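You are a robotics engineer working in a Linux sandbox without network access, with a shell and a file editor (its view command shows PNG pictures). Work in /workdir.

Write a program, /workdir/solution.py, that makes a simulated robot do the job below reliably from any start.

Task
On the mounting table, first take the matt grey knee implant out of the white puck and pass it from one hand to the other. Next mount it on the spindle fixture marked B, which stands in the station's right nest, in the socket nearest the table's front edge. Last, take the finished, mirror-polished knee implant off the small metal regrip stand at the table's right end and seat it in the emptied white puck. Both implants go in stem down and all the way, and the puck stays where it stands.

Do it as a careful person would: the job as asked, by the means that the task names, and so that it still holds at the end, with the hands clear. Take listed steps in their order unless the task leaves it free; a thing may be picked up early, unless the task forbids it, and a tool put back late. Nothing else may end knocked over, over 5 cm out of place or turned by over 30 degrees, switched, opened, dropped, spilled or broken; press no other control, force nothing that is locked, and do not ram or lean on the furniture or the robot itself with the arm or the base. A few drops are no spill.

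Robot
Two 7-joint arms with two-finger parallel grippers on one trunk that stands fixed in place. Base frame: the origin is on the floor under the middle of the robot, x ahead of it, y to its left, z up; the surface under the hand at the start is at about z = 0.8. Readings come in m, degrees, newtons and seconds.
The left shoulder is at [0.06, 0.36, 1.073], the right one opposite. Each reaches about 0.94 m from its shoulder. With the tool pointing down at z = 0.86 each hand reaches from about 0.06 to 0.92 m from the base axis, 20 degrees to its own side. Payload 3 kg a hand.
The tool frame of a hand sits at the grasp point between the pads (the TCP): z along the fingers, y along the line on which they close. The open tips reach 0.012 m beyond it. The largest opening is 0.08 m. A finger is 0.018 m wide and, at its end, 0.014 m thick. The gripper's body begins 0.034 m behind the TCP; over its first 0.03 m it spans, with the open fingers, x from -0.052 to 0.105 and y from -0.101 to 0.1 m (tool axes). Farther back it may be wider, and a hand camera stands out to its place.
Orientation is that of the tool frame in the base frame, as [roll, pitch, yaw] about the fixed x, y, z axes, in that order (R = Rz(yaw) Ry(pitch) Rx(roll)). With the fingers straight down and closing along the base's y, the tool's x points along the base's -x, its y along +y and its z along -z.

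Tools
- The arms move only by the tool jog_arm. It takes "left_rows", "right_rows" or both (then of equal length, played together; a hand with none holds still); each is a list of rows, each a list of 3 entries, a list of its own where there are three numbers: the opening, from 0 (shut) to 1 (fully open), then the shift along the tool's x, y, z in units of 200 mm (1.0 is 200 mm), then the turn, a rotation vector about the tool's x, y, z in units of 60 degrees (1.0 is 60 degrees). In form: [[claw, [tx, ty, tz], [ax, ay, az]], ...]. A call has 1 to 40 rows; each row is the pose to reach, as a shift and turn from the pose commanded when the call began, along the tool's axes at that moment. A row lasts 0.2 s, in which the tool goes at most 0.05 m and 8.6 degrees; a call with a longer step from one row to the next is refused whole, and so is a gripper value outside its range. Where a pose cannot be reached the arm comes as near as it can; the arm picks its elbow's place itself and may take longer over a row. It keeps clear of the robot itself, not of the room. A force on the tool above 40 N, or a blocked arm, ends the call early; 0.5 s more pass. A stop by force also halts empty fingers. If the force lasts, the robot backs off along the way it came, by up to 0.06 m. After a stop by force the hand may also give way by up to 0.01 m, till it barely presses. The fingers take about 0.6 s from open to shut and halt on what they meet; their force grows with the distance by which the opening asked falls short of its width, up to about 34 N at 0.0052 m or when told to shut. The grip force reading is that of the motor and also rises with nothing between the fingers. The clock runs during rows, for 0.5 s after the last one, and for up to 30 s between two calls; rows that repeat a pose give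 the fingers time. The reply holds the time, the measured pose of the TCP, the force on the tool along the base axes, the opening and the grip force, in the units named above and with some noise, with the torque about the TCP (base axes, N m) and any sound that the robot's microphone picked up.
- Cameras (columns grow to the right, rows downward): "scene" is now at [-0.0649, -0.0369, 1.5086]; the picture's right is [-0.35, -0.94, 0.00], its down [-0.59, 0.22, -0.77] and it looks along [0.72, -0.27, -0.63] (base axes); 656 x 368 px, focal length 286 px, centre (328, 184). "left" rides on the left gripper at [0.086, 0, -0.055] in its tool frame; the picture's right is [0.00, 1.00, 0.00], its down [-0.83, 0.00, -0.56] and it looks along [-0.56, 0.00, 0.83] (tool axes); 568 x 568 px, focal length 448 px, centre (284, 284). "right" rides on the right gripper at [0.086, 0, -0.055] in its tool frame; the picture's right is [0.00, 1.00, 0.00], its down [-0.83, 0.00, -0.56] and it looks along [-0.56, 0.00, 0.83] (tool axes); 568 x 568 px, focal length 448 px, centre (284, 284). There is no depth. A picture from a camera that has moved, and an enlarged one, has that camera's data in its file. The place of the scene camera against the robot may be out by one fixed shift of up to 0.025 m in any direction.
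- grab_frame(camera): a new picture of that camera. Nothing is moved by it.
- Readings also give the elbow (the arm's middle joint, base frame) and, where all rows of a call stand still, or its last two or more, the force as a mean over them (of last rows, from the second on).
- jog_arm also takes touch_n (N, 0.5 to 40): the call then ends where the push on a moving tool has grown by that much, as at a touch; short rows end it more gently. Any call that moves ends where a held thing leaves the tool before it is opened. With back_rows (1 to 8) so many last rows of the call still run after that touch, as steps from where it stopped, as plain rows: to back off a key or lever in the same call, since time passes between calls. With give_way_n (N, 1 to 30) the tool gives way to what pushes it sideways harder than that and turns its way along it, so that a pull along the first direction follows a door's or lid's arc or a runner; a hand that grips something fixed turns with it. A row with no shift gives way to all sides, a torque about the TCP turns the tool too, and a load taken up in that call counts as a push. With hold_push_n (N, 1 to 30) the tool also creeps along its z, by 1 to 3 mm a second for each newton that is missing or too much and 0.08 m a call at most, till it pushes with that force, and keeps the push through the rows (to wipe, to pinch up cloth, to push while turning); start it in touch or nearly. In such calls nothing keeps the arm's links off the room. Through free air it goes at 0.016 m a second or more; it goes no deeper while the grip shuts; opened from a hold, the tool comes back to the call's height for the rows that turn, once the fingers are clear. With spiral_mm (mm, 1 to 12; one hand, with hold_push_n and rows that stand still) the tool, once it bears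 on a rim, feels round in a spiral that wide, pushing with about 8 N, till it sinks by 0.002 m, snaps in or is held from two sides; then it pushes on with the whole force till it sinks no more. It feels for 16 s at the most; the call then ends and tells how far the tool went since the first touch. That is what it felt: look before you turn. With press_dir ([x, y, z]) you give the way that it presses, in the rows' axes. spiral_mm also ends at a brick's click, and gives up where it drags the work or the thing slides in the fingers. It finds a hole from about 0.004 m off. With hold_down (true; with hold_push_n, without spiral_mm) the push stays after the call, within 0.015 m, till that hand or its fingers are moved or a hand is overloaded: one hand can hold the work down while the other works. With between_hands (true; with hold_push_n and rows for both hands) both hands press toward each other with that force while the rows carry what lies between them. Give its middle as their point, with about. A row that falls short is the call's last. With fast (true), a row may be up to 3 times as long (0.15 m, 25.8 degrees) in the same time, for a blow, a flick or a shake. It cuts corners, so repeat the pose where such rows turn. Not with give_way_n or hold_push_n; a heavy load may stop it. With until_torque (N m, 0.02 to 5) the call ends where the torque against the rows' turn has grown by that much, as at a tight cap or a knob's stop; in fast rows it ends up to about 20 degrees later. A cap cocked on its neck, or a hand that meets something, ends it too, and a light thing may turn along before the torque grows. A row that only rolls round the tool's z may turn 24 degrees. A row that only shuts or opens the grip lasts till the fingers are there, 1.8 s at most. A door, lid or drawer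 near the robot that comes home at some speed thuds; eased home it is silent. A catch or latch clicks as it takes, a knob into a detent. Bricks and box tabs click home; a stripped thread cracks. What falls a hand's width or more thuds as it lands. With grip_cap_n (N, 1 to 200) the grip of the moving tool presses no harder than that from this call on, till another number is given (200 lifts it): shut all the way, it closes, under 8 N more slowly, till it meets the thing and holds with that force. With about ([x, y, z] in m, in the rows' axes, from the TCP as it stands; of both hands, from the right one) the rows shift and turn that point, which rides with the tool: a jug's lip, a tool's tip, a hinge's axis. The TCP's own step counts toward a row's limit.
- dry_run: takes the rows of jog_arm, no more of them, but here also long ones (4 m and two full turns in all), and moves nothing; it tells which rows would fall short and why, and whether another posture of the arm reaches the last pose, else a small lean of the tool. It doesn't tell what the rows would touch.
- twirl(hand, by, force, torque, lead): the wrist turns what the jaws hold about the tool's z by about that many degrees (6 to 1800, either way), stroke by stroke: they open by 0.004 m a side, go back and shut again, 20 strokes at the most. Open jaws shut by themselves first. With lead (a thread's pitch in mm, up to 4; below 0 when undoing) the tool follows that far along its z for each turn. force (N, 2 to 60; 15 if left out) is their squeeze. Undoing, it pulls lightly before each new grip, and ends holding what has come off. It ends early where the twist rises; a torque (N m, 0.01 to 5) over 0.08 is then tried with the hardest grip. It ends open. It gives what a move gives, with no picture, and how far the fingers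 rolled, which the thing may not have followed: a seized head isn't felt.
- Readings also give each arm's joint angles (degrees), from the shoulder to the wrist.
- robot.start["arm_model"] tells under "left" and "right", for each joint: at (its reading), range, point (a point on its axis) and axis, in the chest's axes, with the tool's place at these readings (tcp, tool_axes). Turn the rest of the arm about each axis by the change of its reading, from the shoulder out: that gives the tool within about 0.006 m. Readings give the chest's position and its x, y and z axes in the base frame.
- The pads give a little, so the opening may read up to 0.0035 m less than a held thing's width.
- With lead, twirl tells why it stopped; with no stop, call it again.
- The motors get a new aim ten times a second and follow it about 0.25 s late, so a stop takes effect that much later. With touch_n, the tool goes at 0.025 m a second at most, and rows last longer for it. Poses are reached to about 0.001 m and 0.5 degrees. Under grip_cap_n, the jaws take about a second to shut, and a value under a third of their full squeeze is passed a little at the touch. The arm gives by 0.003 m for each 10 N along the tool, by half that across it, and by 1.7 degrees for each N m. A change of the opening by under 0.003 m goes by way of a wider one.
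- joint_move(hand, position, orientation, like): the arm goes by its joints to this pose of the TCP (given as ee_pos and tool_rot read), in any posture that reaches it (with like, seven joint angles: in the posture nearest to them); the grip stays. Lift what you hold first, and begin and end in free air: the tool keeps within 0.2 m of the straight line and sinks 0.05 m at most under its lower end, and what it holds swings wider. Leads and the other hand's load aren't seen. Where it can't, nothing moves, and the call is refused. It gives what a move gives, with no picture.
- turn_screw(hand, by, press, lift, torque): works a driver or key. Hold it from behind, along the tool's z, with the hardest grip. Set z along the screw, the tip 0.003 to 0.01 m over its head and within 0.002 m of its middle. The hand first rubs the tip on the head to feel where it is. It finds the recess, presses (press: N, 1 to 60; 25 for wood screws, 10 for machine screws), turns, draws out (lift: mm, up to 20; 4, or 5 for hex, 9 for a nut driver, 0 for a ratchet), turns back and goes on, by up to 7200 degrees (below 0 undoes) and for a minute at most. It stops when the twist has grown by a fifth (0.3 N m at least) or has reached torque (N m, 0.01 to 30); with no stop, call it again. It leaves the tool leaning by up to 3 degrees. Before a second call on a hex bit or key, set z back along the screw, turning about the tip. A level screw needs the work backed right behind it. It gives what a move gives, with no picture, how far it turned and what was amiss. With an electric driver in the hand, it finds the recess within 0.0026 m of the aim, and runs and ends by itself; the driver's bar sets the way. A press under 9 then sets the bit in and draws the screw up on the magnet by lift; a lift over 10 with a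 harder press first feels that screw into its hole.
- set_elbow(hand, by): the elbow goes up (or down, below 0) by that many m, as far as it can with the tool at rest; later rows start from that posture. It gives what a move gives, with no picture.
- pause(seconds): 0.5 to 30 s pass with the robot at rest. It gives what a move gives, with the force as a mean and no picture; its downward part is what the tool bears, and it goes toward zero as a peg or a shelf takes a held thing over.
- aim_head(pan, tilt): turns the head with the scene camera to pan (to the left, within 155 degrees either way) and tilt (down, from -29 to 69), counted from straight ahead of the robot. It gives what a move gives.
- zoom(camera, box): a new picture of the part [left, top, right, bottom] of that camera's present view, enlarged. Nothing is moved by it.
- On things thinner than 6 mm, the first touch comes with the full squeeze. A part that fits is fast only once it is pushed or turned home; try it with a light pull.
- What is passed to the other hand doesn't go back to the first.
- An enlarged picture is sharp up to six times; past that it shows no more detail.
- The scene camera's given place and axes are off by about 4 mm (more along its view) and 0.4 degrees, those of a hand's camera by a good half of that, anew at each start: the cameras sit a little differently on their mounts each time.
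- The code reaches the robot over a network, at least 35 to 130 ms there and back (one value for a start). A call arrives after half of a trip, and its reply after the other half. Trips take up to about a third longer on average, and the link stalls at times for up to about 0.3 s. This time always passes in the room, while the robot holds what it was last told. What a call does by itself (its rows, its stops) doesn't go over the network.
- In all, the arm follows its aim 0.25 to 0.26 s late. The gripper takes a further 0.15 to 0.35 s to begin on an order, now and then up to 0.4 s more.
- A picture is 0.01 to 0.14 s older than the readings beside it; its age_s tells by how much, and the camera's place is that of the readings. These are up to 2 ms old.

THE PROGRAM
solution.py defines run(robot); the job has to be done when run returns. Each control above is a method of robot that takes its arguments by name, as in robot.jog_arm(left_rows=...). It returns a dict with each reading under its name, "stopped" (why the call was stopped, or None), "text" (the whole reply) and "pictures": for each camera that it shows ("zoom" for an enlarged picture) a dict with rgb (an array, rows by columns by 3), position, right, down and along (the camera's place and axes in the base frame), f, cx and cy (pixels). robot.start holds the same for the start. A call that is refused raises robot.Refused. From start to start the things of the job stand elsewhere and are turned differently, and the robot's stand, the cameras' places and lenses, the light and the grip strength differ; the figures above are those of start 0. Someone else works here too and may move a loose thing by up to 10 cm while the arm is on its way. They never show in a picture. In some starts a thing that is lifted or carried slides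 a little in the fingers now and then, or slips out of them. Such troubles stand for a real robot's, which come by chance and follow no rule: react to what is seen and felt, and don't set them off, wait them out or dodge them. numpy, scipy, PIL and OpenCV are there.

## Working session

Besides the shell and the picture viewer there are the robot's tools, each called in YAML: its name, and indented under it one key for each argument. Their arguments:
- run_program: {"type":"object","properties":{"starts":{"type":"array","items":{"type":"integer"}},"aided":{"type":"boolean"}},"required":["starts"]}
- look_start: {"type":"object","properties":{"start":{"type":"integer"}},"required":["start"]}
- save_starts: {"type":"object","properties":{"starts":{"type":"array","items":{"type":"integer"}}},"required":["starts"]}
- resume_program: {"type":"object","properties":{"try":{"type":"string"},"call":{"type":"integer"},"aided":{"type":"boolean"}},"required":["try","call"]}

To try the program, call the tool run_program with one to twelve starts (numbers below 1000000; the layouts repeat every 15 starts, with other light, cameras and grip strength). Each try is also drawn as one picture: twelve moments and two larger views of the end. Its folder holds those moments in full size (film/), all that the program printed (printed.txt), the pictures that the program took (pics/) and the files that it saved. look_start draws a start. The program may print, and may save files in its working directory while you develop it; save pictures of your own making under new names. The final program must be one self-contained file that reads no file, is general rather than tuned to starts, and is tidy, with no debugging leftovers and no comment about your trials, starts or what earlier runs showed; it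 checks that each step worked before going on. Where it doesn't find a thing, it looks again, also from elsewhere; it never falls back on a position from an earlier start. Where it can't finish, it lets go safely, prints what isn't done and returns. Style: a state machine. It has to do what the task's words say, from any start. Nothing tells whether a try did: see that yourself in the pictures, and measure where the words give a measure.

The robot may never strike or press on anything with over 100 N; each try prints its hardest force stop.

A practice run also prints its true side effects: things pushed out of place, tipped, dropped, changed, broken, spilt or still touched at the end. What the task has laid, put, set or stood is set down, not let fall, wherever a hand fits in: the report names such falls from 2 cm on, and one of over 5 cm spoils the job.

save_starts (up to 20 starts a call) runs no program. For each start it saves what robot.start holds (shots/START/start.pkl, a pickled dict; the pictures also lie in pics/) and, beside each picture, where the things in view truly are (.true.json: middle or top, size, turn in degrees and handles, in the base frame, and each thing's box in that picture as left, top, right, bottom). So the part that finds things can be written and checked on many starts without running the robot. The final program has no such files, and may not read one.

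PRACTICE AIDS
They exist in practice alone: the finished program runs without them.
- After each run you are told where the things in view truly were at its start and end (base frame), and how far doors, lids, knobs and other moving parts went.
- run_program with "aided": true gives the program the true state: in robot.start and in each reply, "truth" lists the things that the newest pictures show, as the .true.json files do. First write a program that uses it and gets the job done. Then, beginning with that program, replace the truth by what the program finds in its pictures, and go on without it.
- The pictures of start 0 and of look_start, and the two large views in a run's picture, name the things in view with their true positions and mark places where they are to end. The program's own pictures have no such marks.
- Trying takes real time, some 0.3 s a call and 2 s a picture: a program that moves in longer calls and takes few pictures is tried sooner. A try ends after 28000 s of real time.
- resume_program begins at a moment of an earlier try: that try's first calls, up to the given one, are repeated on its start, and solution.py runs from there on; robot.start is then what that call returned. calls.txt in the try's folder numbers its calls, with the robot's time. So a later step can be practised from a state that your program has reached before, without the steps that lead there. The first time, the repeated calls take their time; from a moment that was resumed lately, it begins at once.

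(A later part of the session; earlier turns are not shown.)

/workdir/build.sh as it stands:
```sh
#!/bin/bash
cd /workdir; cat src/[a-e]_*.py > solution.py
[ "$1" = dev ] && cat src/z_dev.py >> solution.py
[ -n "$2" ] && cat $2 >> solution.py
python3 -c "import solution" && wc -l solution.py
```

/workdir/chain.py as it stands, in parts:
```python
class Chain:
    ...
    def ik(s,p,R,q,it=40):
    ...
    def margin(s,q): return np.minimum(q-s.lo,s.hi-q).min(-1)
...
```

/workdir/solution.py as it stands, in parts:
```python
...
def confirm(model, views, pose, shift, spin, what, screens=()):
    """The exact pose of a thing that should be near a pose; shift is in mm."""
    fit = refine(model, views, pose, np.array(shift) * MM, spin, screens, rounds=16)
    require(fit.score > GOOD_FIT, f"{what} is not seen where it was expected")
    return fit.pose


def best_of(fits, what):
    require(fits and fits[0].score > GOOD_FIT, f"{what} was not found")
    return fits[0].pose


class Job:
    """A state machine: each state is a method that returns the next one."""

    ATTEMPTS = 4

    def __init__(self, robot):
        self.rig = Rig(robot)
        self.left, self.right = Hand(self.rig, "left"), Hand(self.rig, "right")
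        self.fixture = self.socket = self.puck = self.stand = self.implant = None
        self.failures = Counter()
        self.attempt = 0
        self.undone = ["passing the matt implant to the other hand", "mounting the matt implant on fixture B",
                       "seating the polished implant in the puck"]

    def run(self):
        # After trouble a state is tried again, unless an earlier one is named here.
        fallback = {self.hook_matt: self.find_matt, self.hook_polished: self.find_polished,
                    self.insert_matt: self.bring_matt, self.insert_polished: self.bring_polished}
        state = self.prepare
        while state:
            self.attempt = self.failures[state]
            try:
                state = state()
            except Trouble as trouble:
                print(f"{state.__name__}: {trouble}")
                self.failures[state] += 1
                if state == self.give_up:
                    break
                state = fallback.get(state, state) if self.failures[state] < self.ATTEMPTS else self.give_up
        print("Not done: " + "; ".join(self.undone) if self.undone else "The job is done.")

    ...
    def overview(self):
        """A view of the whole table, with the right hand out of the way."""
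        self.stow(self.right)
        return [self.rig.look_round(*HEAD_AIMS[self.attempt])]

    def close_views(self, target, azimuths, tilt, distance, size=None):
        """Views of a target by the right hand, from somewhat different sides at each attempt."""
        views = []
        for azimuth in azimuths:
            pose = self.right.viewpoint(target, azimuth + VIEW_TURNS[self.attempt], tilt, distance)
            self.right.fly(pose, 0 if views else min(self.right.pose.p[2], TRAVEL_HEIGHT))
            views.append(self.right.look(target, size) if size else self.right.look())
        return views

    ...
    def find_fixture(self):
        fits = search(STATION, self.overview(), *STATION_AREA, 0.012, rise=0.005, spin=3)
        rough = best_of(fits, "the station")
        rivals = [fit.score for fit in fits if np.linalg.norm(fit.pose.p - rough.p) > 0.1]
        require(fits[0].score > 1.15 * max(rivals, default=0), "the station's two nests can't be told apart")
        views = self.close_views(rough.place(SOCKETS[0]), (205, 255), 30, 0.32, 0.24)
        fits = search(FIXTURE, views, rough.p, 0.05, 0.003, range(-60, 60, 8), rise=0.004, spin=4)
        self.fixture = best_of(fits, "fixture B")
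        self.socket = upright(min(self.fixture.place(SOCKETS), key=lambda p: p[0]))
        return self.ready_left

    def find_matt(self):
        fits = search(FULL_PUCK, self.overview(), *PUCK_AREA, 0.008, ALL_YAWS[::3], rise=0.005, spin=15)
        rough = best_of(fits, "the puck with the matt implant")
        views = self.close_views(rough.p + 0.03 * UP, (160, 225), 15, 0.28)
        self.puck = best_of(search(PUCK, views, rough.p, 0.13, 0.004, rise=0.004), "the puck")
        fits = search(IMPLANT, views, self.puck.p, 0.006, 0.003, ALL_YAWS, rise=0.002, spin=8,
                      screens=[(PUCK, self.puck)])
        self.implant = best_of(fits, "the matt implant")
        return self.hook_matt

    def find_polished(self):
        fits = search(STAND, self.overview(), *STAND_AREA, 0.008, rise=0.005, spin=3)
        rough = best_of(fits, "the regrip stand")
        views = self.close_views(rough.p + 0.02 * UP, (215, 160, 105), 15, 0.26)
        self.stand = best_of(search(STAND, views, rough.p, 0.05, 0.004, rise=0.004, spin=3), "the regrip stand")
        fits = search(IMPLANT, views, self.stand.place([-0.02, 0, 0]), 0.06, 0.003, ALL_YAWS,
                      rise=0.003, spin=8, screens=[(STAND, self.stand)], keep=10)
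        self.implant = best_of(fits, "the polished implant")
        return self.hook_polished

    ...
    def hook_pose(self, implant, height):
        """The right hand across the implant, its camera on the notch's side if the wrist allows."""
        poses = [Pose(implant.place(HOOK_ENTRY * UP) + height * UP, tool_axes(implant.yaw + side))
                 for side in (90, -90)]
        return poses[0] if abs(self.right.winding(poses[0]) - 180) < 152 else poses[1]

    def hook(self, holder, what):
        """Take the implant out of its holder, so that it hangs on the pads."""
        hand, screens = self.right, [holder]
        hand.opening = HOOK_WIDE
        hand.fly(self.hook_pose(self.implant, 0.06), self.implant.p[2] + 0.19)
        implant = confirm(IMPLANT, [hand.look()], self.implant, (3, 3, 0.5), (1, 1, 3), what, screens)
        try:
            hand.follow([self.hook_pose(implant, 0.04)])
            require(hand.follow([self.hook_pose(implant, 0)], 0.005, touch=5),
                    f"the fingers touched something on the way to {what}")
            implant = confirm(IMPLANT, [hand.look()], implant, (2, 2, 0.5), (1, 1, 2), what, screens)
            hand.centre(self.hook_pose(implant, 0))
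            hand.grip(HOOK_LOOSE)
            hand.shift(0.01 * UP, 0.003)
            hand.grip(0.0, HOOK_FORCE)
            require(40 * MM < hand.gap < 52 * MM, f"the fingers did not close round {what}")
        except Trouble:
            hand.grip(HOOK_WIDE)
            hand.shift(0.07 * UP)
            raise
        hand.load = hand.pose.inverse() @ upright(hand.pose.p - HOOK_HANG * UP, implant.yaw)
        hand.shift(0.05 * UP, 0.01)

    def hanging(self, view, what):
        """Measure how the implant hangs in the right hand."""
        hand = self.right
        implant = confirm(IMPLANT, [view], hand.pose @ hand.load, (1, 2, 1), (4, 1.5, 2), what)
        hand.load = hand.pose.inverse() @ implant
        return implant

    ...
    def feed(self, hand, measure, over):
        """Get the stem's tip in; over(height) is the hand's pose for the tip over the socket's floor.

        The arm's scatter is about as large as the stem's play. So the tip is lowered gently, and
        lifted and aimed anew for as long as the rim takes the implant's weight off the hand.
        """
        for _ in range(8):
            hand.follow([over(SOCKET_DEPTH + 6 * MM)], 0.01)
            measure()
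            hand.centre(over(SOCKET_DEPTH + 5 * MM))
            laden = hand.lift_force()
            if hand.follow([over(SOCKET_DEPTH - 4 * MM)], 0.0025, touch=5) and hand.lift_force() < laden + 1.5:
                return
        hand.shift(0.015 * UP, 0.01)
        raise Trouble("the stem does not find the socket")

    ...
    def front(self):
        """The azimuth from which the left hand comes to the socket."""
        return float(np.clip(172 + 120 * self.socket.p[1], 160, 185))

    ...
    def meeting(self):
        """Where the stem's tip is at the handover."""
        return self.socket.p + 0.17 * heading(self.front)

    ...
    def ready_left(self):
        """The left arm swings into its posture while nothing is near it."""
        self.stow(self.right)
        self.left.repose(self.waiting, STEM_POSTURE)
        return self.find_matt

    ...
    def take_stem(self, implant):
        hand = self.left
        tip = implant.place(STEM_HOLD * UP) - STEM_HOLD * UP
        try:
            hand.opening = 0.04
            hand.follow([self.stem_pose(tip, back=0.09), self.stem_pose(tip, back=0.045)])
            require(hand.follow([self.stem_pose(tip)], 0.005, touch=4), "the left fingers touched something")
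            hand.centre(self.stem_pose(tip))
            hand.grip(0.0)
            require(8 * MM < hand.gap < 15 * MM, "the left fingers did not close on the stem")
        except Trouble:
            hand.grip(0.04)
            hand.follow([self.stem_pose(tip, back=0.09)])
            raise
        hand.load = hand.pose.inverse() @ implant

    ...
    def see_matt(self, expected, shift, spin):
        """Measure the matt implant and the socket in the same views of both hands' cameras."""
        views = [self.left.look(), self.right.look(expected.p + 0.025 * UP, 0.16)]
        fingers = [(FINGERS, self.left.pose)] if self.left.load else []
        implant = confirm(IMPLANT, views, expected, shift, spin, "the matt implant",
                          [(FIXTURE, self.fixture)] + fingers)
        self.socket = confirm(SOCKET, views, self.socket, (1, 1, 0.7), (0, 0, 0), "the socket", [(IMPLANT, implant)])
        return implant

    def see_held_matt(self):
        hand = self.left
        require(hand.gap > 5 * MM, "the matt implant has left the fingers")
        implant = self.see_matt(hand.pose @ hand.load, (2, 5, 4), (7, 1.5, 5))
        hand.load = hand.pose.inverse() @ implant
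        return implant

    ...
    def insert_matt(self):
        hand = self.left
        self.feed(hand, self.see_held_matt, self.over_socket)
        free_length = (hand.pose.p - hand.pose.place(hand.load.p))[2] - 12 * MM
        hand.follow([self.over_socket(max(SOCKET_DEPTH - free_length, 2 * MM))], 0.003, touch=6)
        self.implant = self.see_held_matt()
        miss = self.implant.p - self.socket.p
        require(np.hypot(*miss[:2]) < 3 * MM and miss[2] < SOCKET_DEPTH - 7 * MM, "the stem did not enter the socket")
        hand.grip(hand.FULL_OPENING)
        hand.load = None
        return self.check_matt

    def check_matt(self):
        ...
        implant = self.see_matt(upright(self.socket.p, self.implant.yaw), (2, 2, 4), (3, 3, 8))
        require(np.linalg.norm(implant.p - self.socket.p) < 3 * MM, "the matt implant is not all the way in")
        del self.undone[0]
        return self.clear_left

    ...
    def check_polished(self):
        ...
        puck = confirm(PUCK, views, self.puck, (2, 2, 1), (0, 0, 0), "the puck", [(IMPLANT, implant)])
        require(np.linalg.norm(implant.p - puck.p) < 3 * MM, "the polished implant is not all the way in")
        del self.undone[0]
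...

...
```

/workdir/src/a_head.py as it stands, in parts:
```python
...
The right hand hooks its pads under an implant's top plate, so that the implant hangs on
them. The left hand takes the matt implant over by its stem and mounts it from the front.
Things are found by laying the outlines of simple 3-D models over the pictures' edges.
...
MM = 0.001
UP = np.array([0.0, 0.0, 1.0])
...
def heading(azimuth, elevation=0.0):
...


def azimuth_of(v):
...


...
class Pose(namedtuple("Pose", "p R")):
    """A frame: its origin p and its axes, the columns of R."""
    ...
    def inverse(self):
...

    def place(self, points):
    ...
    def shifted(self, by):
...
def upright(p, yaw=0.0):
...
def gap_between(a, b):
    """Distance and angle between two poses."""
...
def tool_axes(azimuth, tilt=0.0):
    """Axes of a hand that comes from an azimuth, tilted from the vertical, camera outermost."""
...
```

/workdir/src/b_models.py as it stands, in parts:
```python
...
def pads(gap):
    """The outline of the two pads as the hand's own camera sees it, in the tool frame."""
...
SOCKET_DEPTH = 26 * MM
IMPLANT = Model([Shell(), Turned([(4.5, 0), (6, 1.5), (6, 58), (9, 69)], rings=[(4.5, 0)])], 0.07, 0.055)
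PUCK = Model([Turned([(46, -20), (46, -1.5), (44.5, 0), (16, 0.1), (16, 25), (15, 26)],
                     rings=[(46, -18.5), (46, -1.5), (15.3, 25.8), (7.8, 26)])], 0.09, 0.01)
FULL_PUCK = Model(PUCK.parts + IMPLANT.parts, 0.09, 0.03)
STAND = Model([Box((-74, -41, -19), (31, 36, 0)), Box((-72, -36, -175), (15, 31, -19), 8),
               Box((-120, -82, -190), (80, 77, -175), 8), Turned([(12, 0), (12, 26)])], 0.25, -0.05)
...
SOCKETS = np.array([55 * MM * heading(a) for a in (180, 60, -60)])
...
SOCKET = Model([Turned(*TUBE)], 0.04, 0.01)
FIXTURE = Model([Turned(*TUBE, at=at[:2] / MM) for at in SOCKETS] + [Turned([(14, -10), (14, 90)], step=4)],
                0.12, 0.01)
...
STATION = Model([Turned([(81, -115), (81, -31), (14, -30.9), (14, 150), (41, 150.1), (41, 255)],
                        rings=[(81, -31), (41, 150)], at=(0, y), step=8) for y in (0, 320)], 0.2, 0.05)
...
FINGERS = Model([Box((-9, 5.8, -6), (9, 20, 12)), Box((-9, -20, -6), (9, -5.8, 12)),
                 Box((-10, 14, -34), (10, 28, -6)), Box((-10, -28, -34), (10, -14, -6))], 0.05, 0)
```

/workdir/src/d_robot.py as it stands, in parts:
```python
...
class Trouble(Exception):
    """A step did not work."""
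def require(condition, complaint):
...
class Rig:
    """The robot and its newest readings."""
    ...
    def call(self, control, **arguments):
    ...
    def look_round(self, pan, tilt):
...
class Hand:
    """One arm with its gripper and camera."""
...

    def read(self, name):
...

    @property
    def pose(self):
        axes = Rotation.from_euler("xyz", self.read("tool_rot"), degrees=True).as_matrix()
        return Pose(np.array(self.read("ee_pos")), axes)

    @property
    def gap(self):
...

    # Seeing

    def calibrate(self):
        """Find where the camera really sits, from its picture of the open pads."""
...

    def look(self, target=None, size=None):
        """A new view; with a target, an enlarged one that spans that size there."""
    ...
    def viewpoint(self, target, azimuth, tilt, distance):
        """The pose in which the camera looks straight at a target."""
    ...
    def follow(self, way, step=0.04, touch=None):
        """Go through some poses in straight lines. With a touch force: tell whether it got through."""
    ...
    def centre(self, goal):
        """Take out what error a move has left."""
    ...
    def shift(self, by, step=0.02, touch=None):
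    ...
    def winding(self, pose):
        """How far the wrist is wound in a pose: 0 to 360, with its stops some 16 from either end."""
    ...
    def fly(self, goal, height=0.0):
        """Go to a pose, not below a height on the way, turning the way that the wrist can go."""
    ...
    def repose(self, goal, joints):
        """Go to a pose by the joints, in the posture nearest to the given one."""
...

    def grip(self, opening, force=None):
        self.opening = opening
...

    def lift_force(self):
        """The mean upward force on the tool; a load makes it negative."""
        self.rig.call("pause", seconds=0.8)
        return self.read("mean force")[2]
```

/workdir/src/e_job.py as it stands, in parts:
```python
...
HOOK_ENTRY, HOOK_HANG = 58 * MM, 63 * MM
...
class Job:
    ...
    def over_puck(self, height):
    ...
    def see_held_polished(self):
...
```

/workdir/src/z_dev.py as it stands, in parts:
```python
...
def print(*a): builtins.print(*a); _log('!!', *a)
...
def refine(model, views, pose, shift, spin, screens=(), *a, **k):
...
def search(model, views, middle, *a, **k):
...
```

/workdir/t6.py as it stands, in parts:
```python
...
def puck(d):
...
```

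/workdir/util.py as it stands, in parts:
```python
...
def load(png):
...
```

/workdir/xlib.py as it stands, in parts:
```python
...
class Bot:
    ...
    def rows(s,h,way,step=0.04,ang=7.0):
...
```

```bash
cd /workdir && grep -l 'z+-4' runs/*/printed.txt | head; cat $(grep -l 'z+-4' runs/*/printed.txt | head -1) | cut -c1-330; grep -n -A12 '== insert_polished' runs/020_start0/log.txt | cut -c1-210 | head -50
```

```text
runs/021_start0/printed.txt
pause .5  [0.0, -0.1, 0.0]  [0.0, -0.1, 0.0]  [0.0, -0.1, 0.0]  [0.0, 0.0, 0.0]  [0.0, 0.0, 0.0]  [0.0, -0.1, 0.0]  [0.0, -0.1, 0.0]  [0.0, -0.1, 0.0]
pause 3  [0.0, -0.1, 0.0]  [0.0, 0.0, 0.0]  [0.0, 0.0, 0.0]  [0.0, 0.0, 0.0]  [0.0, -0.1, 0.0]  [0.0, -0.1, 0.0]
still  [0.0, 0.0, 0.0]  [0.0, -0.1, 0.0]  [0.0, 0.0, 0.0]  [0.0, -0.1, 0.0]  [0.0, -0.1, 0.0]  [0.0, 0.0, 0.0]  [0.0, -0.1, 0.0]  [0.0, 0.0, 0.0]
y+.5  [0.0, -0.6, 0.0]  [0.2, -0.2, -0.2]  [0.2, -0.7, -0.2]  [0.9, 0.1, 1.0]  [1.0, -0.5, 1.0]  [1.0, -1.0, 1.0]  [1.1, -0.5, 0.1]  [1.6, 0.1, 1.0]
y-.5  [1.6, 0.6, 0.9]  [1.2, 0.0, 1.0]  [0.8, -0.4, 2.0]  [0.8, 0.1, 1.9]  [0.5, -0.5, 1.9]  [1.1, -1.2, 0.7]  [1.0, -0.7, 0.8]  [0.8, -1.0, 0.8]
x+.5  [1.5, -0.6, 0.7]  [1.0, -0.6, 0.8]  [0.9, 0.5, 0.8]  [1.3, 0.3, 0.7]  [1.8, -0.2, 0.6]  [1.3, -0.2, 0.5]  [0.8, -0.2, 0.5]  [1.1, -0.5, 0.7]
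z-2  [1.4, -0.6, 1.3]  [1.3, -0.5, 0.9]  [2.4, -1.1, 0.8]  [1.6, -2.0, 0.9]  [2.1, -0.9, 0.5]  [2.0, -0.6, 0.0]  [2.1, -0.7, 0.0]  [2.3, -0.8, 1.1]  [2.3, 0.1, 0.1]  [1.3, 0.2, 0.2]
z+-4  [1.5, 0.0, 0.0]  [1.5, 0.0, 1.5]  [1.5, -0.1, 0.6]  [1.1, -0.9, 0.0]  [1.2, -0.2, 0.8]  [0.7, 0.1, 1.3]  [1.9, -0.2, 0.7]  [0.3, 0.1, 0.3]  [1.1, -0.2, 1.1]  [1.5, 1.1, 1.3]
z+-4 hold  [1.3, 1.0, 1.0]  [1.5, -0.6, 0.8]  [1.2, -0.7, 0.7]  [1.5, -0.3, 0.8]  [1.5, -0.6, 0.8]  [2.7, -0.9, 0.7]  [1.8, -0.6, 0.5]  [1.2, -0.1, 0.6]  [0.8, -0.1, 0.3]  [1.1, -0.2, 1.2]
112:== insert_polished
113-   105 t200 jog right 16 [0.5321, -0.3007, 0.9041] g43.0 F [-0.4, -0.5, -3.2] q [22, 4, -15, 142, 2, 35, 16] stopped in row 8 (right hand): the held thing left the tool; the commanded pose is now the 
114-   106 t202 jog right 6 [0.5314, -0.301, 0.9249] g42.8 F [1.0, 0.1, -3.0] q [22, 1, -15, 141, 0, 38, 17]  
115-!! insert_polished: the stem did not enter the puck
116-== aim_polished
117-   107 t204 jog right 8 [0.5317, -0.3004, 1.0512] g42.5 F [-0.1, 0.7, -2.9] q [22, -11, -14, 134, -3, 57, 20]  
118-fit IMPLANT ['108_right'] score 0.37 p [ 532.8 -299.1  989. ] yaw 79.1 lean 3.5 ERR [-1.6  1.  -4.1] yaw 1.1 tilt 3.5/14 moved [ 1.1 -1.6  0.8]
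119-search PUCK ['108_right'] score 0.61 p [ 529.8 -299.2  819.3] yaw 0.0 lean 0.0 ERR [-0.2  0.8 -0.7] yaw 0.0 tilt 0.0/0 rival 0.11 0.9s
120-   109 t207 jog right 4 [0.5295, -0.3004, 0.9811] g42.4 F [0.4, -0.1, -2.6] q [21, -6, -14, 140, -2, 46, 19]  
121-   110 t209 jog right 6 [0.5275, -0.3012, 0.92] g42.4 F [-0.5, -0.1, -3.8] q [21, 1, -14, 142, 0, 36, 17]  
122-   111 t210 jog right 3 [0.5286, -0.3007, 0.9197] g42.4 F [0.2, 0.4, -3.1] q [21, 1, -14, 142, 0, 36, 17]  
123-fit IMPLANT ['112_right'] score 0.52 p [ 540.  -302.2  862.5] yaw 78.7 lean 14.4 ERR [ 1.5 -0.4 -0.7] yaw -0.3 tilt 14.4/14 moved [ -0.9 -10.9   4.5]
124-fit PUCK ['112_right'] score 0.63 p [ 530.5 -299.6  819.4] yaw 0.0 lean 0.0 ERR [ 0.5  0.4 -0.6] yaw 0.0 tilt 0.0/0 moved [ 0.7 -0.4  0.2]
--
138:== insert_polished
139-   123 t223 jog right 15 [0.5172, -0.2972, 0.8991] g39.6 F [-0.5, 0.6, -3.0] q [21, 3, -13, 145, 2, 33, 16] stopped in row 7 (right hand): the held thing left the tool; the commanded pose is now the 
140-   124 t225 jog right 6 [0.517, -0.2973, 0.9185] g39.6 F [0.1, 1.3, -3.2] q [21, 0, -13, 144, 0, 36, 17]  
141-!! insert_polished: the stem did not enter the puck
142-== aim_polished
143-   125 t227 jog right 8 [0.518, -0.2986, 1.0474] g39.6 F [-1.1, 0.9, -3.6] q [20, -13, -12, 137, -3, 56, 20]  
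144-fit IMPLANT ['126_right'] score 0.26 p [ 536.3 -302.4  993.1] yaw 80.6 lean 23.2 ERR [-3.7 -0.2 -2. ] yaw -0.4 tilt 23.2/48 moved [-1.1 -7.3  0.6]
145-!! aim_polished: the polished implant is not seen where it was expected
146-== aim_polished
147-   127 t230 jog right 7 [0.5974, -0.2976, 1.0433] g39.6 F [-0.3, 0.0, -3.4] q [19, 1, -13, 122, 0, 58, 16]  
148-fit IMPLANT ['128_right'] score 0.27 p [ 615.6 -299.   989. ] yaw 80.6 lean 23.0 ERR [-3.5  0.7 -2.1] yaw -0.4 tilt 23.0/48 moved [ 1.7 -6.9  0.7]
149-!! aim_polished: the polished implant is not seen where it was expected
150-== aim_polished
```

```bash
cd /workdir && cat > tmp/body.py <<'E'
hand=right;hand.opening=0.0
hand.load = hand.pose.inverse() @ upright(hand.pose.p - HOOK_HANG * UP, 80)
job.see_held_polished()
def tr(): return [(x['centre'],x['tilt']) for x in job.rig.readings['truth'] if 'polished' in x['name'] or 'puck socket' in x['name'] and 'centre' in x]
for touch,step in ((1.5,.0005),(2.5,.0005),(1.0,.001)):
  for d in ((2,0),(0,2),(-2,0),(0,-2),(4,0)):
    d=np.array([*d,0])*MM
    hand.follow([job.over_puck(SOCKET_DEPTH + 3 * MM).shifted(d)], 0.01)
    job.see_held_polished()
    w=hand.lift_force()
    ok=hand.follow([job.over_puck(SOCKET_DEPTH - 3 * MM).shifted(d)], step,touch=touch)
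    tip=(hand.pose@hand.load).p-job.puck.p
    print(touch,step,d*1000,ok,w,hand.lift_force(),hand.gap,'tip',tip*1000,'lean %.1f'%(hand.pose@hand.load).lean,tr())
    hand.shift(0.004*UP)
E
python3 resume.py 022_start0 85 tmp/body.py && ./build.sh dev tmp/extra.py
```

```text
1032 solution.py
```

resume_program:
  try: "022_start0"
  call: 85
  aided: true

```text
start 0: the program ran to its end; ended at 297 s after 93 calls; force stops 0; side effects: polished is still touched; picture: runs/025_start0/film.png
truly, at the start (base frame, m): matt knee implant middle [0.53, -0.3, 0.859], turned -90.0 degrees; fixture B socket 1 top [0.845, -0.01, 1.03], turned -110.0 degrees; polished knee implant middle [0.695, -0.65, 1.029], turned -30.0 degrees; white puck socket top [0.53, -0.3, 0.82], turned -90.0 degrees; spindle fixture middle [0.9, -0.01, 1.19], turned -90.0 degrees
truly, at the end (base frame, m): matt knee implant middle [0.843, -0.009, 1.069], turned -99.0 degrees; fixture B socket 1 top [0.845, -0.01, 1.03], turned -110.0 degrees; polished knee implant middle [0.531, -0.3, 0.884], turned 80.0 degrees; white puck socket top [0.53, -0.3, 0.82], turned -90.0 degrees; carrier puck middle [0.53, -0.3, 0.823], turned -90.0 degrees; catch tray middle [0.695, -0.02, 0.807], turned -90.0 degrees; right turning nest middle [0.9, -0.01, 0.959], turned to -0.0 degrees (shut 0.0, open 360.0); spindle fixture middle [0.9, -0.01, 1.19], turned -90.0 degrees; right table drawer middle [0.621, -0.568, 0.665], slid to 0.0 (shut 0.0, open 0.38); left turning nest middle [0.9, 0.31, 0.959], turned to 0.0 degrees (shut 0.0, open 360.0); spindle fixture middle [0.9, 0.31, 1.19], turned -90.0 degrees; middle table drawer middle [0.62, 0.257, 0.665], slid to 0.0 (shut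 0.0, open 0.38)
truly, parts that move: right turning nest turns from 0 (shut) to 360 (open) degrees: -0 at the start, -0 to -0 on the way, -0 at the end; right table drawer slides from 0 (shut) to 380 (open) mm: 0 at the start, 0 to 0 on the way, 0 at the end; left turning nest turns from 0 (shut) to 360 (open) degrees: 0 at the start, 0 to 0 on the way, 0 at the end; middle table drawer slides from 0 (shut) to 380 (open) mm: 0 at the start, 0 to 0 on the way, 0 at the end
1.5 0.0005 [2. 0. 0.] False -2.94 -3.16 0.0458 tip [ 0.8  0.6 26.6] lean 0.4 [([0.532, -0.299, 0.885], 0)]
1.5 0.0005 [0. 2. 0.] False -2.87 -3.01 0.0457 tip [-0.1  1.4 26.1] lean 0.5 [([0.531, -0.298, 0.885], 0)]
1.5 0.0005 [-2.  0.  0.] False -3.02 -3.16 0.0455 tip [-1.9 -0.8 26.5] lean 0.0 [([0.529, -0.301, 0.885], 0)]
1.5 0.0005 [ 0. -2.  0.] False -3.2 -2.86 0.0451 tip [ 0.4 -2.8 26.7] lean 0.7 [([0.532, -0.302, 0.885], 1)]
1.5 0.0005 [4. 0. 0.] False -2.87 -2.96 0.0448 tip [ 3.2 -0.1 26.6] lean 0.6 [([0.534, -0.299, 0.885], 1)]
2.5 0.0005 [2. 0. 0.] False -3.09 -2.77 0.0433 tip [ 2.2 -1.  26. ] lean 0.6 [([0.533, -0.301, 0.885], 1)]
2.5 0.0005 [0. 2. 0.] False -3.01 -2.91 0.0423 tip [-1.   1.9 25.6] lean 1.2 [([0.531, -0.298, 0.885], 2)]
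2.5 0.0005 [-2.  0.  0.] True -3.07 -3.1 0.0423 tip [-0.7  1.  24.2] lean 1.1 [([0.531, -0.299, 0.882], 1)]
2.5 0.0005 [ 0. -2.  0.] False -3.2 -2.91 0.0404 tip [-0.6 -3.  25.9] lean 1.3 [([0.531, -0.304, 0.885], 1)]
2.5 0.0005 [4. 0. 0.] False -3.11 -3.0 0.0395 tip [ 4.9  0.3 26.4] lean 0.8 [([0.536, -0.299, 0.885], 1)]
1.0 0.001 [2. 0. 0.] True -3.01 -2.84 0.0395 tip [ 1.2 -0.9 22.8] lean 2.4 [([0.529, -0.301, 0.881], 1)]
1.0 0.001 [0. 2. 0.] False -2.98 -2.86 0.0393 tip [ 0.5  1.9 26.7] lean 3.0 [([0.528, -0.298, 0.885], 0)]
1.0 0.001 [-2.  0.  0.] False -3.25 -3.09 0.0392 tip [-1.7  0.5 26.9] lean 2.8 [([0.525, -0.299, 0.885], 1)]
1.0 0.001 [ 0. -2.  0.] False -3.2 -2.87 0.0387 tip [-0.3 -2.1 27.3] lean 3.4 [([0.526, -0.301, 0.885], 1)]
1.0 0.001 [4. 0. 0.] True -3.05 -3.27 0.0387 tip [ 4.5 -0.9 23.1] lean 2.9 [([0.531, -0.3, 0.881], 1)]
```

```bash
cd /workdir
cat > reach.py <<'E'
exec(open('/workdir/xlib.py').read().split('class Arm')[0]);exec(open('/workdir/chain.py').read());u0=unit
exec(open('/workdir/src/a_head.py').read())
np.set_printoptions(precision=0,suppress=True,linewidth=160)
start=pickle.load(open('shots/0/start.pkl','rb'));C=Chain(start,'right')
MOUNT=Pose(np.array([85.64,0,-54.63])*MM,np.array([[0,-0.8272,-0.5619],[1,0,0],[0,-0.5619,0.8272]]))
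def vp(t,az,tilt,d):
    A=tool_axes(az,tilt);return Pose(t-A@(MOUNT.p+d*MOUNT.R[:,2]),A)
def q(pose):
    b=azimuth_of(pose.p-[.06,-.36,1]);w=(azimuth_of(pose.R[:,1])+45-b)%360
    q0=np.array([[b,0,0,110,0,70,135-w]],float);s,e=C.ik(pose.p,pose.R,q0,60);return 'x' if e[0]>1e-3 else '%d/%d'%(s[0,3],C.margin(s[0]))
E
cat > tmp/r1.py <<'E'
exec(open('reach.py').read())
P=[(.39,-.35),(.41,-.3),(.39,-.2),(.4,-.45),(.59,-.25),(.69,-.25),(.66,-.18)]
for name,f in [('hook',lambda p:Pose(p+.058*UP,tool_axes(0))),('look',lambda p:Pose(p+.233*UP,tool_axes(110)))]+[(str(a),lambda p,a=a:vp(p+.03*UP,*a)) for a in [(265,5,.28),(335,5,.28),(240,5,.28),(345,5,.28),(110,5,.27),(85,5,.27),(45,5,.27),(20,5,.27)]]:
    print(name,[q(f(np.array([*p,.82]))) for p in P])
S=[(x,y) for x in(.745,.845,.87) for y in(-.06,.04,.06)]
fr=lambda s:np.clip(172+120*s[1],160,185)
for name,f in [('above',lambda s:Pose(s+.17*heading(fr(s))+.125*UP,tool_axes(fr(s)+180))),('aside',lambda s:Pose(s+.17*heading(fr(s))+[-.03,-.2,.14],tool_axes(fr(s)+88)))]+[(str(a),lambda s,a=a:vp(s+.04*UP,fr(s)+a[0],*a[1:])) for a in[(88,32,.3),(80,36,.3),(85,40,.32)]]+[('fix'+str(a),lambda s,a=a:vp(s,a,30,.32)) for a in (180,205,255,265)]:
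    print(name,[q(f(np.array([*s,1.03]))) for s in S])
for a in (225,215,160,105,80): print('stand',a,[q(vp(np.array([s[0]-.15,s[1]-.64,1.01]),a,15,.26)) for s in S])
E
python3 tmp/r1.py
```

```text
hook ['168/5', '164/9', '162/11', '164/9', '129/40', '107/38', '110/45']
look ['157/16', '153/20', '152/21', '154/19', '121/37', '99/39', '102/32']
(265, 5, 0.28) ['160/13', '158/15', '161/12', '152/21', '128/45', '106/67', '112/61']
(335, 5, 0.28) ['144/29', '141/32', '142/31', '139/34', '103/58', '73/58', '81/64']
(240, 5, 0.28) ['167/6', '165/8', '167/6', '159/14', '136/37', '116/57', '121/52']
(345, 5, 0.28) ['143/30', '140/33', '140/33', '139/29', '101/50', '70/50', '77/55']
(110, 5, 0.27) ['164/9', '158/15', '151/6', '165/8', '125/23', '104/27', '104/20']
(85, 5, 0.27) ['157/4', '151/0', 'x', '158/15', '116/0', '93/3', 'x']
(45, 5, 0.27) ['x', '143/2', '139/14', '147/0', '105/1', '76/0', '79/5']
(20, 5, 0.27) ['145/15', '140/21', '138/33', '143/2', '101/22', '70/20', '75/26']
above ['91/77', '81/70', '79/69', '61/55', '42/36', '31/25', '48/42', 'x', 'x']
aside ['114/59', '111/62', '110/63', '93/80', '89/83', '88/82', '86/80', '83/77', '81/75']
(88, 32, 0.3) ['97/76', '77/71', '72/66', '66/60', 'x', 'x', '54/48', 'x', 'x']
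(80, 36, 0.3) ['109/64', '93/80', '89/83', '85/79', '60/54', '52/46', '77/71', '45/39', 'x']
(85, 40, 0.32) ['108/65', '91/82', '86/80', '83/77', '55/49', '43/37', '75/69', '29/23', 'x']
fix180 ['123/50', '109/61', '106/60', '106/67', '92/70', '88/69', '101/72', '86/72', '82/71']
fix205 ['131/42', '122/51', '120/53', '113/60', '104/69', '101/70', '107/66', '98/71', '96/72']
fix255 ['97/76', '95/78', '94/79', '66/60', '63/57', '61/55', '54/48', '48/42', '46/40']
fix265 ['83/77', '81/75', '80/74', 'x', 'x', 'x', 'x', 'x', 'x']
stand 225 ['94/79', '110/63', '112/61', '72/66', '91/82', '94/79', '64/58', '85/79', '88/82']
stand 215 ['101/72', '115/58', '118/55', '81/75', '98/75', '101/72', '75/69', '93/80', '95/78']
stand 160 ['124/49', '133/40', '135/38', '108/65', '117/56', '118/55', '103/70', '112/61', '113/60']
stand 105 ['115/58', '120/49', '120/47', '93/57', '99/48', '99/46', '87/57', '93/48', '93/46']
stand 80 ['101/33', '106/24', '106/22', '73/32', '80/23', '80/22', '64/32', '71/24', '72/22']
```

```bash
cd /workdir && python3 - <<'E'
import re
def sub(f,a,b,n=1):
    s=open(f).read();assert s.count(a)>=1,(f,a);open(f,'w').write(s.replace(a,b) if n==0 else s.replace(a,b,n))
sub('src/b_models.py',"rings=[(4.5, 0)])], 0.07, 0.055)","rings=[(4.5, 0), (6, 1.5)])],\n                0.07, 0.055)")
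sub('src/d_robot.py','''    # Seeing
''','''    @property
    def holding(self):
        return self.load is not None and self.gap > 5 * MM

    # Seeing
''')
sub('src/d_robot.py','''    def grip(self, opening, force=None):''','''    def carrying(self, tip, azimuth, tilts):
        """The pose that holds the load upright, with its tip at a place, within a range of tilts."""
        stem = self.load.R[:, 2]
        axes = tool_axes(azimuth, np.clip(np.degrees(np.arctan2(-stem[0], -stem[2])), *tilts))
        return Pose(tip - axes @ self.load.p, axes)

    def grip(self, opening, force=None):''')
sub('src/d_robot.py','''    def lift_force(self):
        """The mean upward force on the tool; a load makes it negative."""
        self.rig.call("pause", seconds=0.8)
        return self.read("mean force")[2]''','''    def weigh(self):
        """The weight that the hand bears, in newtons."""
        self.rig.call("pause", seconds=0.8)
        return -self.read("mean force")[2]''')
E
cat > src/e_job.py <<'E'


# ------------------------------------------------------------------ the job

# Where to search: the middle of a level square, at the height of the thing's origin, and its reach.
STATION_AREA = np.array([0.85, 0.0, 1.03]), 0.3
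PUCK_AREA = np.array([0.55, -0.3, 0.82]), 0.3
STAND_AREA = np.array([0.65, -0.65, 0.99]), 0.25
HEAD_AIMS = (-15, 38), (-30, 42), (-2, 34), (-20, 30)
ALL_YAWS = range(0, 360, 15)
GOOD_FIT = 0.3

PARKING = {"left": Pose(np.array([0.35, 0.42, 1.25]), tool_axes(180)),
           "right": Pose(np.array([0.42, -0.45, 1.3]), tool_axes(180))}
TRAVEL_HEIGHT = 1.18

# The hook: heights of the TCP over the stem's tip, the openings round the implant, and the squeeze.
HOOK_ENTRY, HOOK_HANG = 58 * MM, 63 * MM
HOOK_WIDE, HOOK_LOOSE, HOOK_FORCE = 74 * MM, 48 * MM, 6
LEAST_WEIGHT = 2.0

# The stem grip: height of the TCP over the stem's tip and the hand's tilt.
STEM_HOLD, STEM_TILT = 27 * MM, 85

# Joint angles of the left arm, with its hand level and with its hand down.
LEVEL_POSTURE = 110, 45, -75, 118, -130, 25, -178
DOWN_POSTURE = 20, -20, 0, 120, 0, 80, 20


def confirm(model, views, pose, shift, spin, what, screens=()):
    """The exact pose of a thing that should be near a pose; shift is in mm."""
    fit = refine(model, views, pose, np.array(shift) * MM, spin, screens, rounds=16)
    require(fit.score > GOOD_FIT, f"{what} is not seen where it was expected")
    return fit.pose


def best_of(fits, what):
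    require(fits and fits[0].score > GOOD_FIT, f"{what} was not found")
    return fits[0].pose


class Job:
    """A state machine: each state is a method that returns the next one."""

    ATTEMPTS = 4

    def __init__(self, robot):
        self.rig = Rig(robot)
        self.left, self.right = Hand(self.rig, "left"), Hand(self.rig, "right")
        self.fixture = self.socket = self.puck = self.stand = self.implant = None
        self.attempt = 0
        self.undone = ["passing the matt implant to the other hand", "mounting the matt implant on fixture B",
                       "seating the polished implant in the puck"]

    def run(self):
        # After trouble a state is tried again, unless an earlier one is named here.
        fallback = {self.hook_matt: self.find_matt, self.hook_polished: self.find_polished,
                    self.insert_matt: self.bring_matt, self.insert_polished: self.bring_polished}
        failures = Counter()
        state = self.prepare
        while state:
            self.attempt = failures[state]
            try:
                state = state()
            except Trouble as trouble:
                print(f"{state.__name__}: {trouble}")
                failures[state] += 1
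                if failures[state] < self.ATTEMPTS:
                    state = fallback.get(state, state)
                else:
                    state = None if state in (self.give_up, self.finish) else self.give_up
        print("Not done: " + "; ".join(self.undone) if self.undone else "The job is done.")

    # Finding things

    def stow(self, hand):
        hand.fly(PARKING[hand.side].shifted(np.array([-0.02, 0, 0.02]) * self.attempt), TRAVEL_HEIGHT)

    def overview(self):
        """A view of the whole table, with the right hand out of the way."""
        self.stow(self.right)
        return [self.rig.look_round(*HEAD_AIMS[self.attempt])]

    def close_views(self, target, azimuths, tilt, distance, size=None):
        """Views of a target by the right hand, from somewhat different sides at each attempt."""
        views = []
        for azimuth in azimuths:
            pose = self.right.viewpoint(target, azimuth - 9 * self.attempt, tilt, distance)
            self.right.fly(pose, 0 if views else min(self.right.pose.p[2], TRAVEL_HEIGHT))
            views.append(self.right.look(target, size) if size else self.right.look())
        return views

    def puck_views(self, puck):
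        return self.close_views(puck.p + 0.03 * UP, (275, 345), 5, 0.28)

    def prepare(self):
        for hand in (self.left, self.right):
            self.stow(hand)
            hand.calibrate()
        return self.find_fixture

    def find_fixture(self):
        fits = search(STATION, self.overview(), *STATION_AREA, 0.012, rise=0.005, spin=3)
        rough = best_of(fits, "the station")
        rivals = [fit.score for fit in fits if np.linalg.norm(fit.pose.p - rough.p) > 0.1]
        require(fits[0].score > 1.15 * max(rivals, default=0), "the station's two nests can't be told apart")
        views = self.close_views(rough.place(SOCKETS[0]), (205, 252), 30, 0.32, 0.24)
        fits = search(FIXTURE, views, rough.p, 0.05, 0.003, range(-60, 60, 8), rise=0.004, spin=4)
        self.fixture = best_of(fits, "fixture B")
        self.socket = upright(min(self.fixture.place(SOCKETS), key=lambda p: p[0]))
        return self.ready_left

    def find_matt(self):
        fits = search(FULL_PUCK, self.overview(), *PUCK_AREA, 0.008, ALL_YAWS[::3], rise=0.005, spin=15)
        rough = best_of(fits, "the puck with the matt implant")
        views = self.puck_views(rough)
        self.puck = best_of(search(PUCK, views, rough.p, 0.13, 0.004, rise=0.004), "the puck")
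        fits = search(IMPLANT, views, self.puck.p, 0.006, 0.003, ALL_YAWS, rise=0.002, spin=8,
                      screens=[(PUCK, self.puck)])
        self.implant = best_of(fits, "the matt implant")
        return self.hook_matt

    def find_polished(self):
        fits = search(STAND, self.overview(), *STAND_AREA, 0.008, rise=0.005, spin=3)
        rough = best_of(fits, "the regrip stand")
        views = self.close_views(rough.p + 0.02 * UP, (215, 160, 105), 15, 0.26)
        self.stand = best_of(search(STAND, views, rough.p, 0.05, 0.004, rise=0.004, spin=3), "the regrip stand")
        fits = search(IMPLANT, views, self.stand.place([-0.02, 0, 0]), 0.06, 0.003, ALL_YAWS,
                      rise=0.003, spin=8, screens=[(STAND, self.stand)], keep=10)
        self.implant = best_of(fits, "the polished implant")
        return self.hook_polished

    # Picking up with the right hand

    def hook_pose(self, implant, height):
        """The right hand across the implant, its camera on the notch's side if the wrist allows."""
        poses = [Pose(implant.place(HOOK_ENTRY * UP) + height * UP, tool_axes(implant.yaw + side))
                 for side in (90, -90)]
        return poses[0] if abs(self.right.winding(poses[0]) - 180) < 152 else poses[1]

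    def hook(self, holder, what):
        """Take the implant out of its holder, so that it hangs on the pads."""
        hand, screens = self.right, [holder]
        hand.opening = HOOK_WIDE
        hand.fly(self.hook_pose(self.implant, 0.06), self.implant.p[2] + 0.19)
        implant = confirm(IMPLANT, [hand.look()], self.implant, (3, 3, 0.5), (1, 1, 3), what, screens)
        try:
            hand.follow([self.hook_pose(implant, 0.04)])
            require(hand.follow([self.hook_pose(implant, 0)], 0.005, touch=5),
                    f"the fingers touched something on the way to {what}")
            implant = confirm(IMPLANT, [hand.look()], implant, (2, 2, 0.5), (1, 1, 2), what, screens)
            hand.centre(self.hook_pose(implant, 0))
            hand.grip(HOOK_LOOSE)
            hand.shift(0.01 * UP, 0.003)
            hand.grip(0.0, HOOK_FORCE)
            require(36 * MM < hand.gap < 52 * MM, f"the fingers did not close round {what}")
        except Trouble:
            hand.grip(HOOK_WIDE)
            hand.shift(0.07 * UP)
            raise
        hand.load = hand.pose.inverse() @ upright(hand.pose.p - HOOK_HANG * UP, implant.yaw)
        hand.shift(0.05 * UP, 0.01)
        require(hand.holding or hand.weigh() > LEAST_WEIGHT, f"{what} did not come along")

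    def hanging(self, view, what):
        """Measure how the implant hangs in the right hand."""
        hand = self.right
        require(hand.holding, f"{what} has left the fingers")
        implant = confirm(IMPLANT, [view], hand.pose @ hand.load, (1, 2, 2), (5, 1.5, 2), what)
        hand.load = hand.pose.inverse() @ implant
        return implant

    def hook_matt(self):
        self.hook((PUCK, self.puck), "the matt implant")
        return self.hand_over

    def hook_polished(self):
        self.hook((STAND, self.stand), "the polished implant")
        return self.bring_polished

    # Letting a stem into a socket

    def feed(self, hand, measure, over):
        """Get the stem's tip in; over(height) is the hand's pose for the tip over the socket's floor.

        The arm's scatter is about as large as the stem's play, and a push on the rim would lever the
        implant over. So the tip comes down very lightly, and at a touch it is lifted and aimed anew.
        """
        for n in range(14):
            aside = 0.12 * MM * n * heading(137 * n)
            hand.follow([over(SOCKET_DEPTH + 5 * MM)], 0.01)
            measure()
            way = [over(SOCKET_DEPTH + height * MM).shifted(aside) for height in (3, -3.5)]
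            if hand.follow(way, 0.5 * MM, touch=1.5):
                return
        hand.shift(0.015 * UP, 0.01)
        raise Trouble("the stem does not find the socket")

    # Passing the matt implant on and mounting it

    @property
    def front(self):
        """The azimuth from which the left hand comes to the socket."""
        return float(np.clip(172 + 120 * self.socket.p[1], 160, 185))

    def stem_pose(self, tip, back=0.0):
        return Pose(tip + STEM_HOLD * UP + (2 * MM + back) * heading(self.front), tool_axes(self.front, STEM_TILT))

    @property
    def meeting(self):
        """Where the stem's tip is at the handover."""
        return self.socket.p + 0.17 * heading(self.front)

    @property
    def offer(self):
        return Pose(self.meeting + HOOK_HANG * UP, tool_axes(self.front + 180))

    @property
    def waiting(self):
        return self.stem_pose(self.meeting + 0.06 * heading(self.front - 90), back=0.09)

    def ready_left(self):
        """The left arm swings into its posture while nothing is near it."""
        self.stow(self.right)
        self.left.repose(self.waiting, LEVEL_POSTURE)
        return self.find_matt

    def hand_over(self):
        right = self.right
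        if gap_between(right.pose, self.offer)[0] > 0.01:
            right.fly(self.offer.shifted([0, -0.18, 0]), self.offer.p[2])
            right.follow([self.offer])
        self.take_stem(self.hanging(right.look(), "the matt implant"))
        right.grip(right.FULL_OPENING)
        right.load = None
        del self.undone[0]
        return self.clear_right

    def take_stem(self, implant):
        hand = self.left
        tip = implant.place(STEM_HOLD * UP) - STEM_HOLD * UP
        try:
            hand.opening = 0.04
            hand.follow([self.stem_pose(tip, back=0.09), self.stem_pose(tip, back=0.045)])
            require(hand.follow([self.stem_pose(tip)], 0.005, touch=4), "the left fingers touched something")
            hand.centre(self.stem_pose(tip))
            hand.grip(0.0)
            require(8 * MM < hand.gap < 15 * MM, "the left fingers did not close on the stem")
        except Trouble:
            hand.grip(0.04)
            hand.follow([self.stem_pose(tip, back=0.09)])
            raise
        hand.load = hand.pose.inverse() @ implant

    def clear_right(self):
        self.right.follow([self.offer.shifted(0.055 * UP)], 0.02)
        self.right.follow([self.offer.shifted([-0.02, -0.2, 0.08])])
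        return self.watch_socket

    def watch_socket(self):
        """The right hand turns, then leans out to see the socket from the side."""
        hand, azimuth = self.right, self.front + 84 - 6 * self.attempt
        hand.fly(Pose(self.offer.p + [-0.02, -0.2, 0.08], tool_axes(azimuth)))
        hand.follow([hand.viewpoint(self.socket.p + 0.04 * UP, azimuth, 37, 0.3)])
        return self.bring_matt

    def see_matt(self, expected, shift, spin):
        """Measure the matt implant and the socket in the same views of both hands' cameras."""
        views = [self.left.look(), self.right.look(expected.p + 0.025 * UP, 0.16)]
        fingers = [(FINGERS, self.left.pose)] if self.left.holding else []
        implant = confirm(IMPLANT, views, expected, shift, spin, "the matt implant",
                          [(FIXTURE, self.fixture)] + fingers)
        self.socket = confirm(SOCKET, views, self.socket, (1, 1, 0.7), (0, 0, 0), "the socket", [(IMPLANT, implant)])
        return implant

    def see_held_matt(self):
        hand = self.left
        require(hand.holding, "the matt implant has left the fingers")
        implant = self.see_matt(hand.pose @ hand.load, (2, 5, 4), (7, 1.5, 5))
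        hand.load = hand.pose.inverse() @ implant
        return implant

    def over_socket(self, height, back=0.0):
        return self.left.carrying(self.socket.p + height * UP + back * heading(self.front), self.front, (75, 92))

    def bring_matt(self):
        hand = self.left
        near = self.over_socket(SOCKET_DEPTH + 16 * MM, back=0.01)
        hand.follow([Pose(np.r_[hand.pose.p[:2], near.p[2]], hand.pose.R), near], 0.03)
        self.see_held_matt()
        return self.insert_matt

    def insert_matt(self):
        """The stem goes in until the fingers are just over the rim, and slides down the rest."""
        hand = self.left
        self.feed(hand, self.see_held_matt, self.over_socket)
        free_length = (hand.pose.p - hand.pose.place(hand.load.p))[2] - 12 * MM
        hand.follow([self.over_socket(max(SOCKET_DEPTH - free_length, 2 * MM))], 0.003, touch=6)
        self.implant = self.see_held_matt()
        miss = self.implant.p - self.socket.p
        require(np.hypot(*miss[:2]) < 3 * MM and miss[2] < SOCKET_DEPTH - 7 * MM, "the stem did not enter the socket")
        hand.grip(hand.FULL_OPENING)
        hand.load = None
        return self.check_matt

    def check_matt(self):
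        self.left.follow([self.stem_pose(self.socket.p + 0.01 * UP, back=0.07 + 0.01 * self.attempt)], 0.015)
        implant = self.see_matt(upright(self.socket.p, self.implant.yaw), (2, 2, 4), (3, 3, 8))
        require(np.linalg.norm(implant.p - self.socket.p) < 3 * MM, "the matt implant is not all the way in")
        del self.undone[0]
        return self.clear_left

    def clear_left(self):
        self.left.follow([self.stem_pose(self.meeting), self.waiting])
        return self.find_polished

    # Seating the polished implant

    def over_puck(self, height):
        return self.right.carrying(self.puck.p + height * UP, 120, (-20, 20))

    def see_held_polished(self):
        view = self.right.look()
        implant = self.hanging(view, "the polished implant")
        self.puck = confirm(PUCK, [view], self.puck, (3, 3, 0), (0, 0, 0), "the puck", [(IMPLANT, implant)])
        return implant

    def bring_polished(self):
        hand = self.right
        aside = ((0, 0), (0.08, 0), (0, -0.06), (0, 0.06))[self.attempt]
        lookout = self.over_puck(0.17).shifted([*aside, 0])
        hand.fly(lookout, TRAVEL_HEIGHT if hand.pose.p[2] > lookout.p[2] + 0.02 else lookout.p[2])
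        view = hand.look()
        screens = [(IMPLANT, self.hanging(view, "the polished implant"))]
        self.puck = best_of(search(PUCK, [view], self.puck.p, 0.13, 0.004, screens=screens), "the puck")
        hand.follow([self.over_puck(0.1), self.over_puck(SOCKET_DEPTH + 15 * MM)], 0.03)
        return self.insert_polished

    def insert_polished(self):
        hand = self.right
        self.feed(hand, self.see_held_polished, self.over_puck)
        for _ in range(4):
            hand.follow([self.over_puck(-2 * MM)], 1.5 * MM, touch=2.5)
            self.implant = self.see_held_polished()
            miss = self.implant.p - self.puck.p
            if np.linalg.norm(miss) < 3 * MM:
                break
        require(np.hypot(*miss[:2]) < 3 * MM and miss[2] < 12 * MM, "the stem did not enter the puck")
        hand.grip(hand.FULL_OPENING)
        hand.load = None
        return self.check_polished

    def check_polished(self):
        self.right.follow([Pose(self.puck.p + 0.14 * UP, self.right.pose.R)], 0.015)
        views = self.puck_views(self.puck)
        implant = confirm(IMPLANT, views, upright(self.puck.p, self.implant.yaw), (2, 2, 4), (3, 3, 5),
                          "the polished implant", [(PUCK, self.puck)])
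        puck = confirm(PUCK, views, self.puck, (2, 2, 1), (0, 0, 0), "the puck", [(IMPLANT, implant)])
        require(np.linalg.norm(implant.p - puck.p) < 3 * MM, "the polished implant is not all the way in")
        del self.undone[0]
        return self.finish

    # Ending

    def finish(self):
        self.stow(self.right)

    def give_up(self):
        """Lay what a hand still holds on the bare table in front of the station, and get clear."""
        left, right = self.left, self.right
        if not right.holding:
            right.grip(right.FULL_OPENING)
            self.stow(right)
        if left.pose.R[2, 2] > -0.5:
            left.shift(0.03 * UP if left.holding else 0.05 * heading(self.front))
            left.follow([self.waiting.shifted(0.04 * UP)])
            left.repose(PARKING["left"], DOWN_POSTURE)
        for hand in (left, right):
            if hand.holding:
                self.lay_down(hand)
                self.stow(hand)

    def lay_down(self, hand):
        spot = np.r_[self.socket.p[:2] + [-0.28, 0], self.puck.p[2] - 0.02]
        axes = tool_axes(270)
        hand.fly(Pose(spot + 0.1 * UP, axes), 1.1)
        if hand is self.left:
            places = [spot + 0.025 * UP]
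        else:
            # A hanging implant is tipped over its stem's tip, onto its back.
            back = (hand.pose @ hand.load).yaw - 90
            places = [spot + HOOK_HANG * heading(back, elevation) for elevation in range(90, 25, -10)]
        hand.follow([Pose(p, axes) for p in places], 0.004, touch=10)
        hand.grip(hand.FULL_OPENING)
        hand.load = None


def run(robot):
    Job(robot).run()
E
sed -i 's/require(hand.holding or hand.weigh() > LEAST_WEIGHT, f"{what} did not come along")/require(hand.holding and hand.weigh() > LEAST_WEIGHT, f"{what} did not come along")/' src/e_job.py
./build.sh dev
```

```text
1059 solution.py
```

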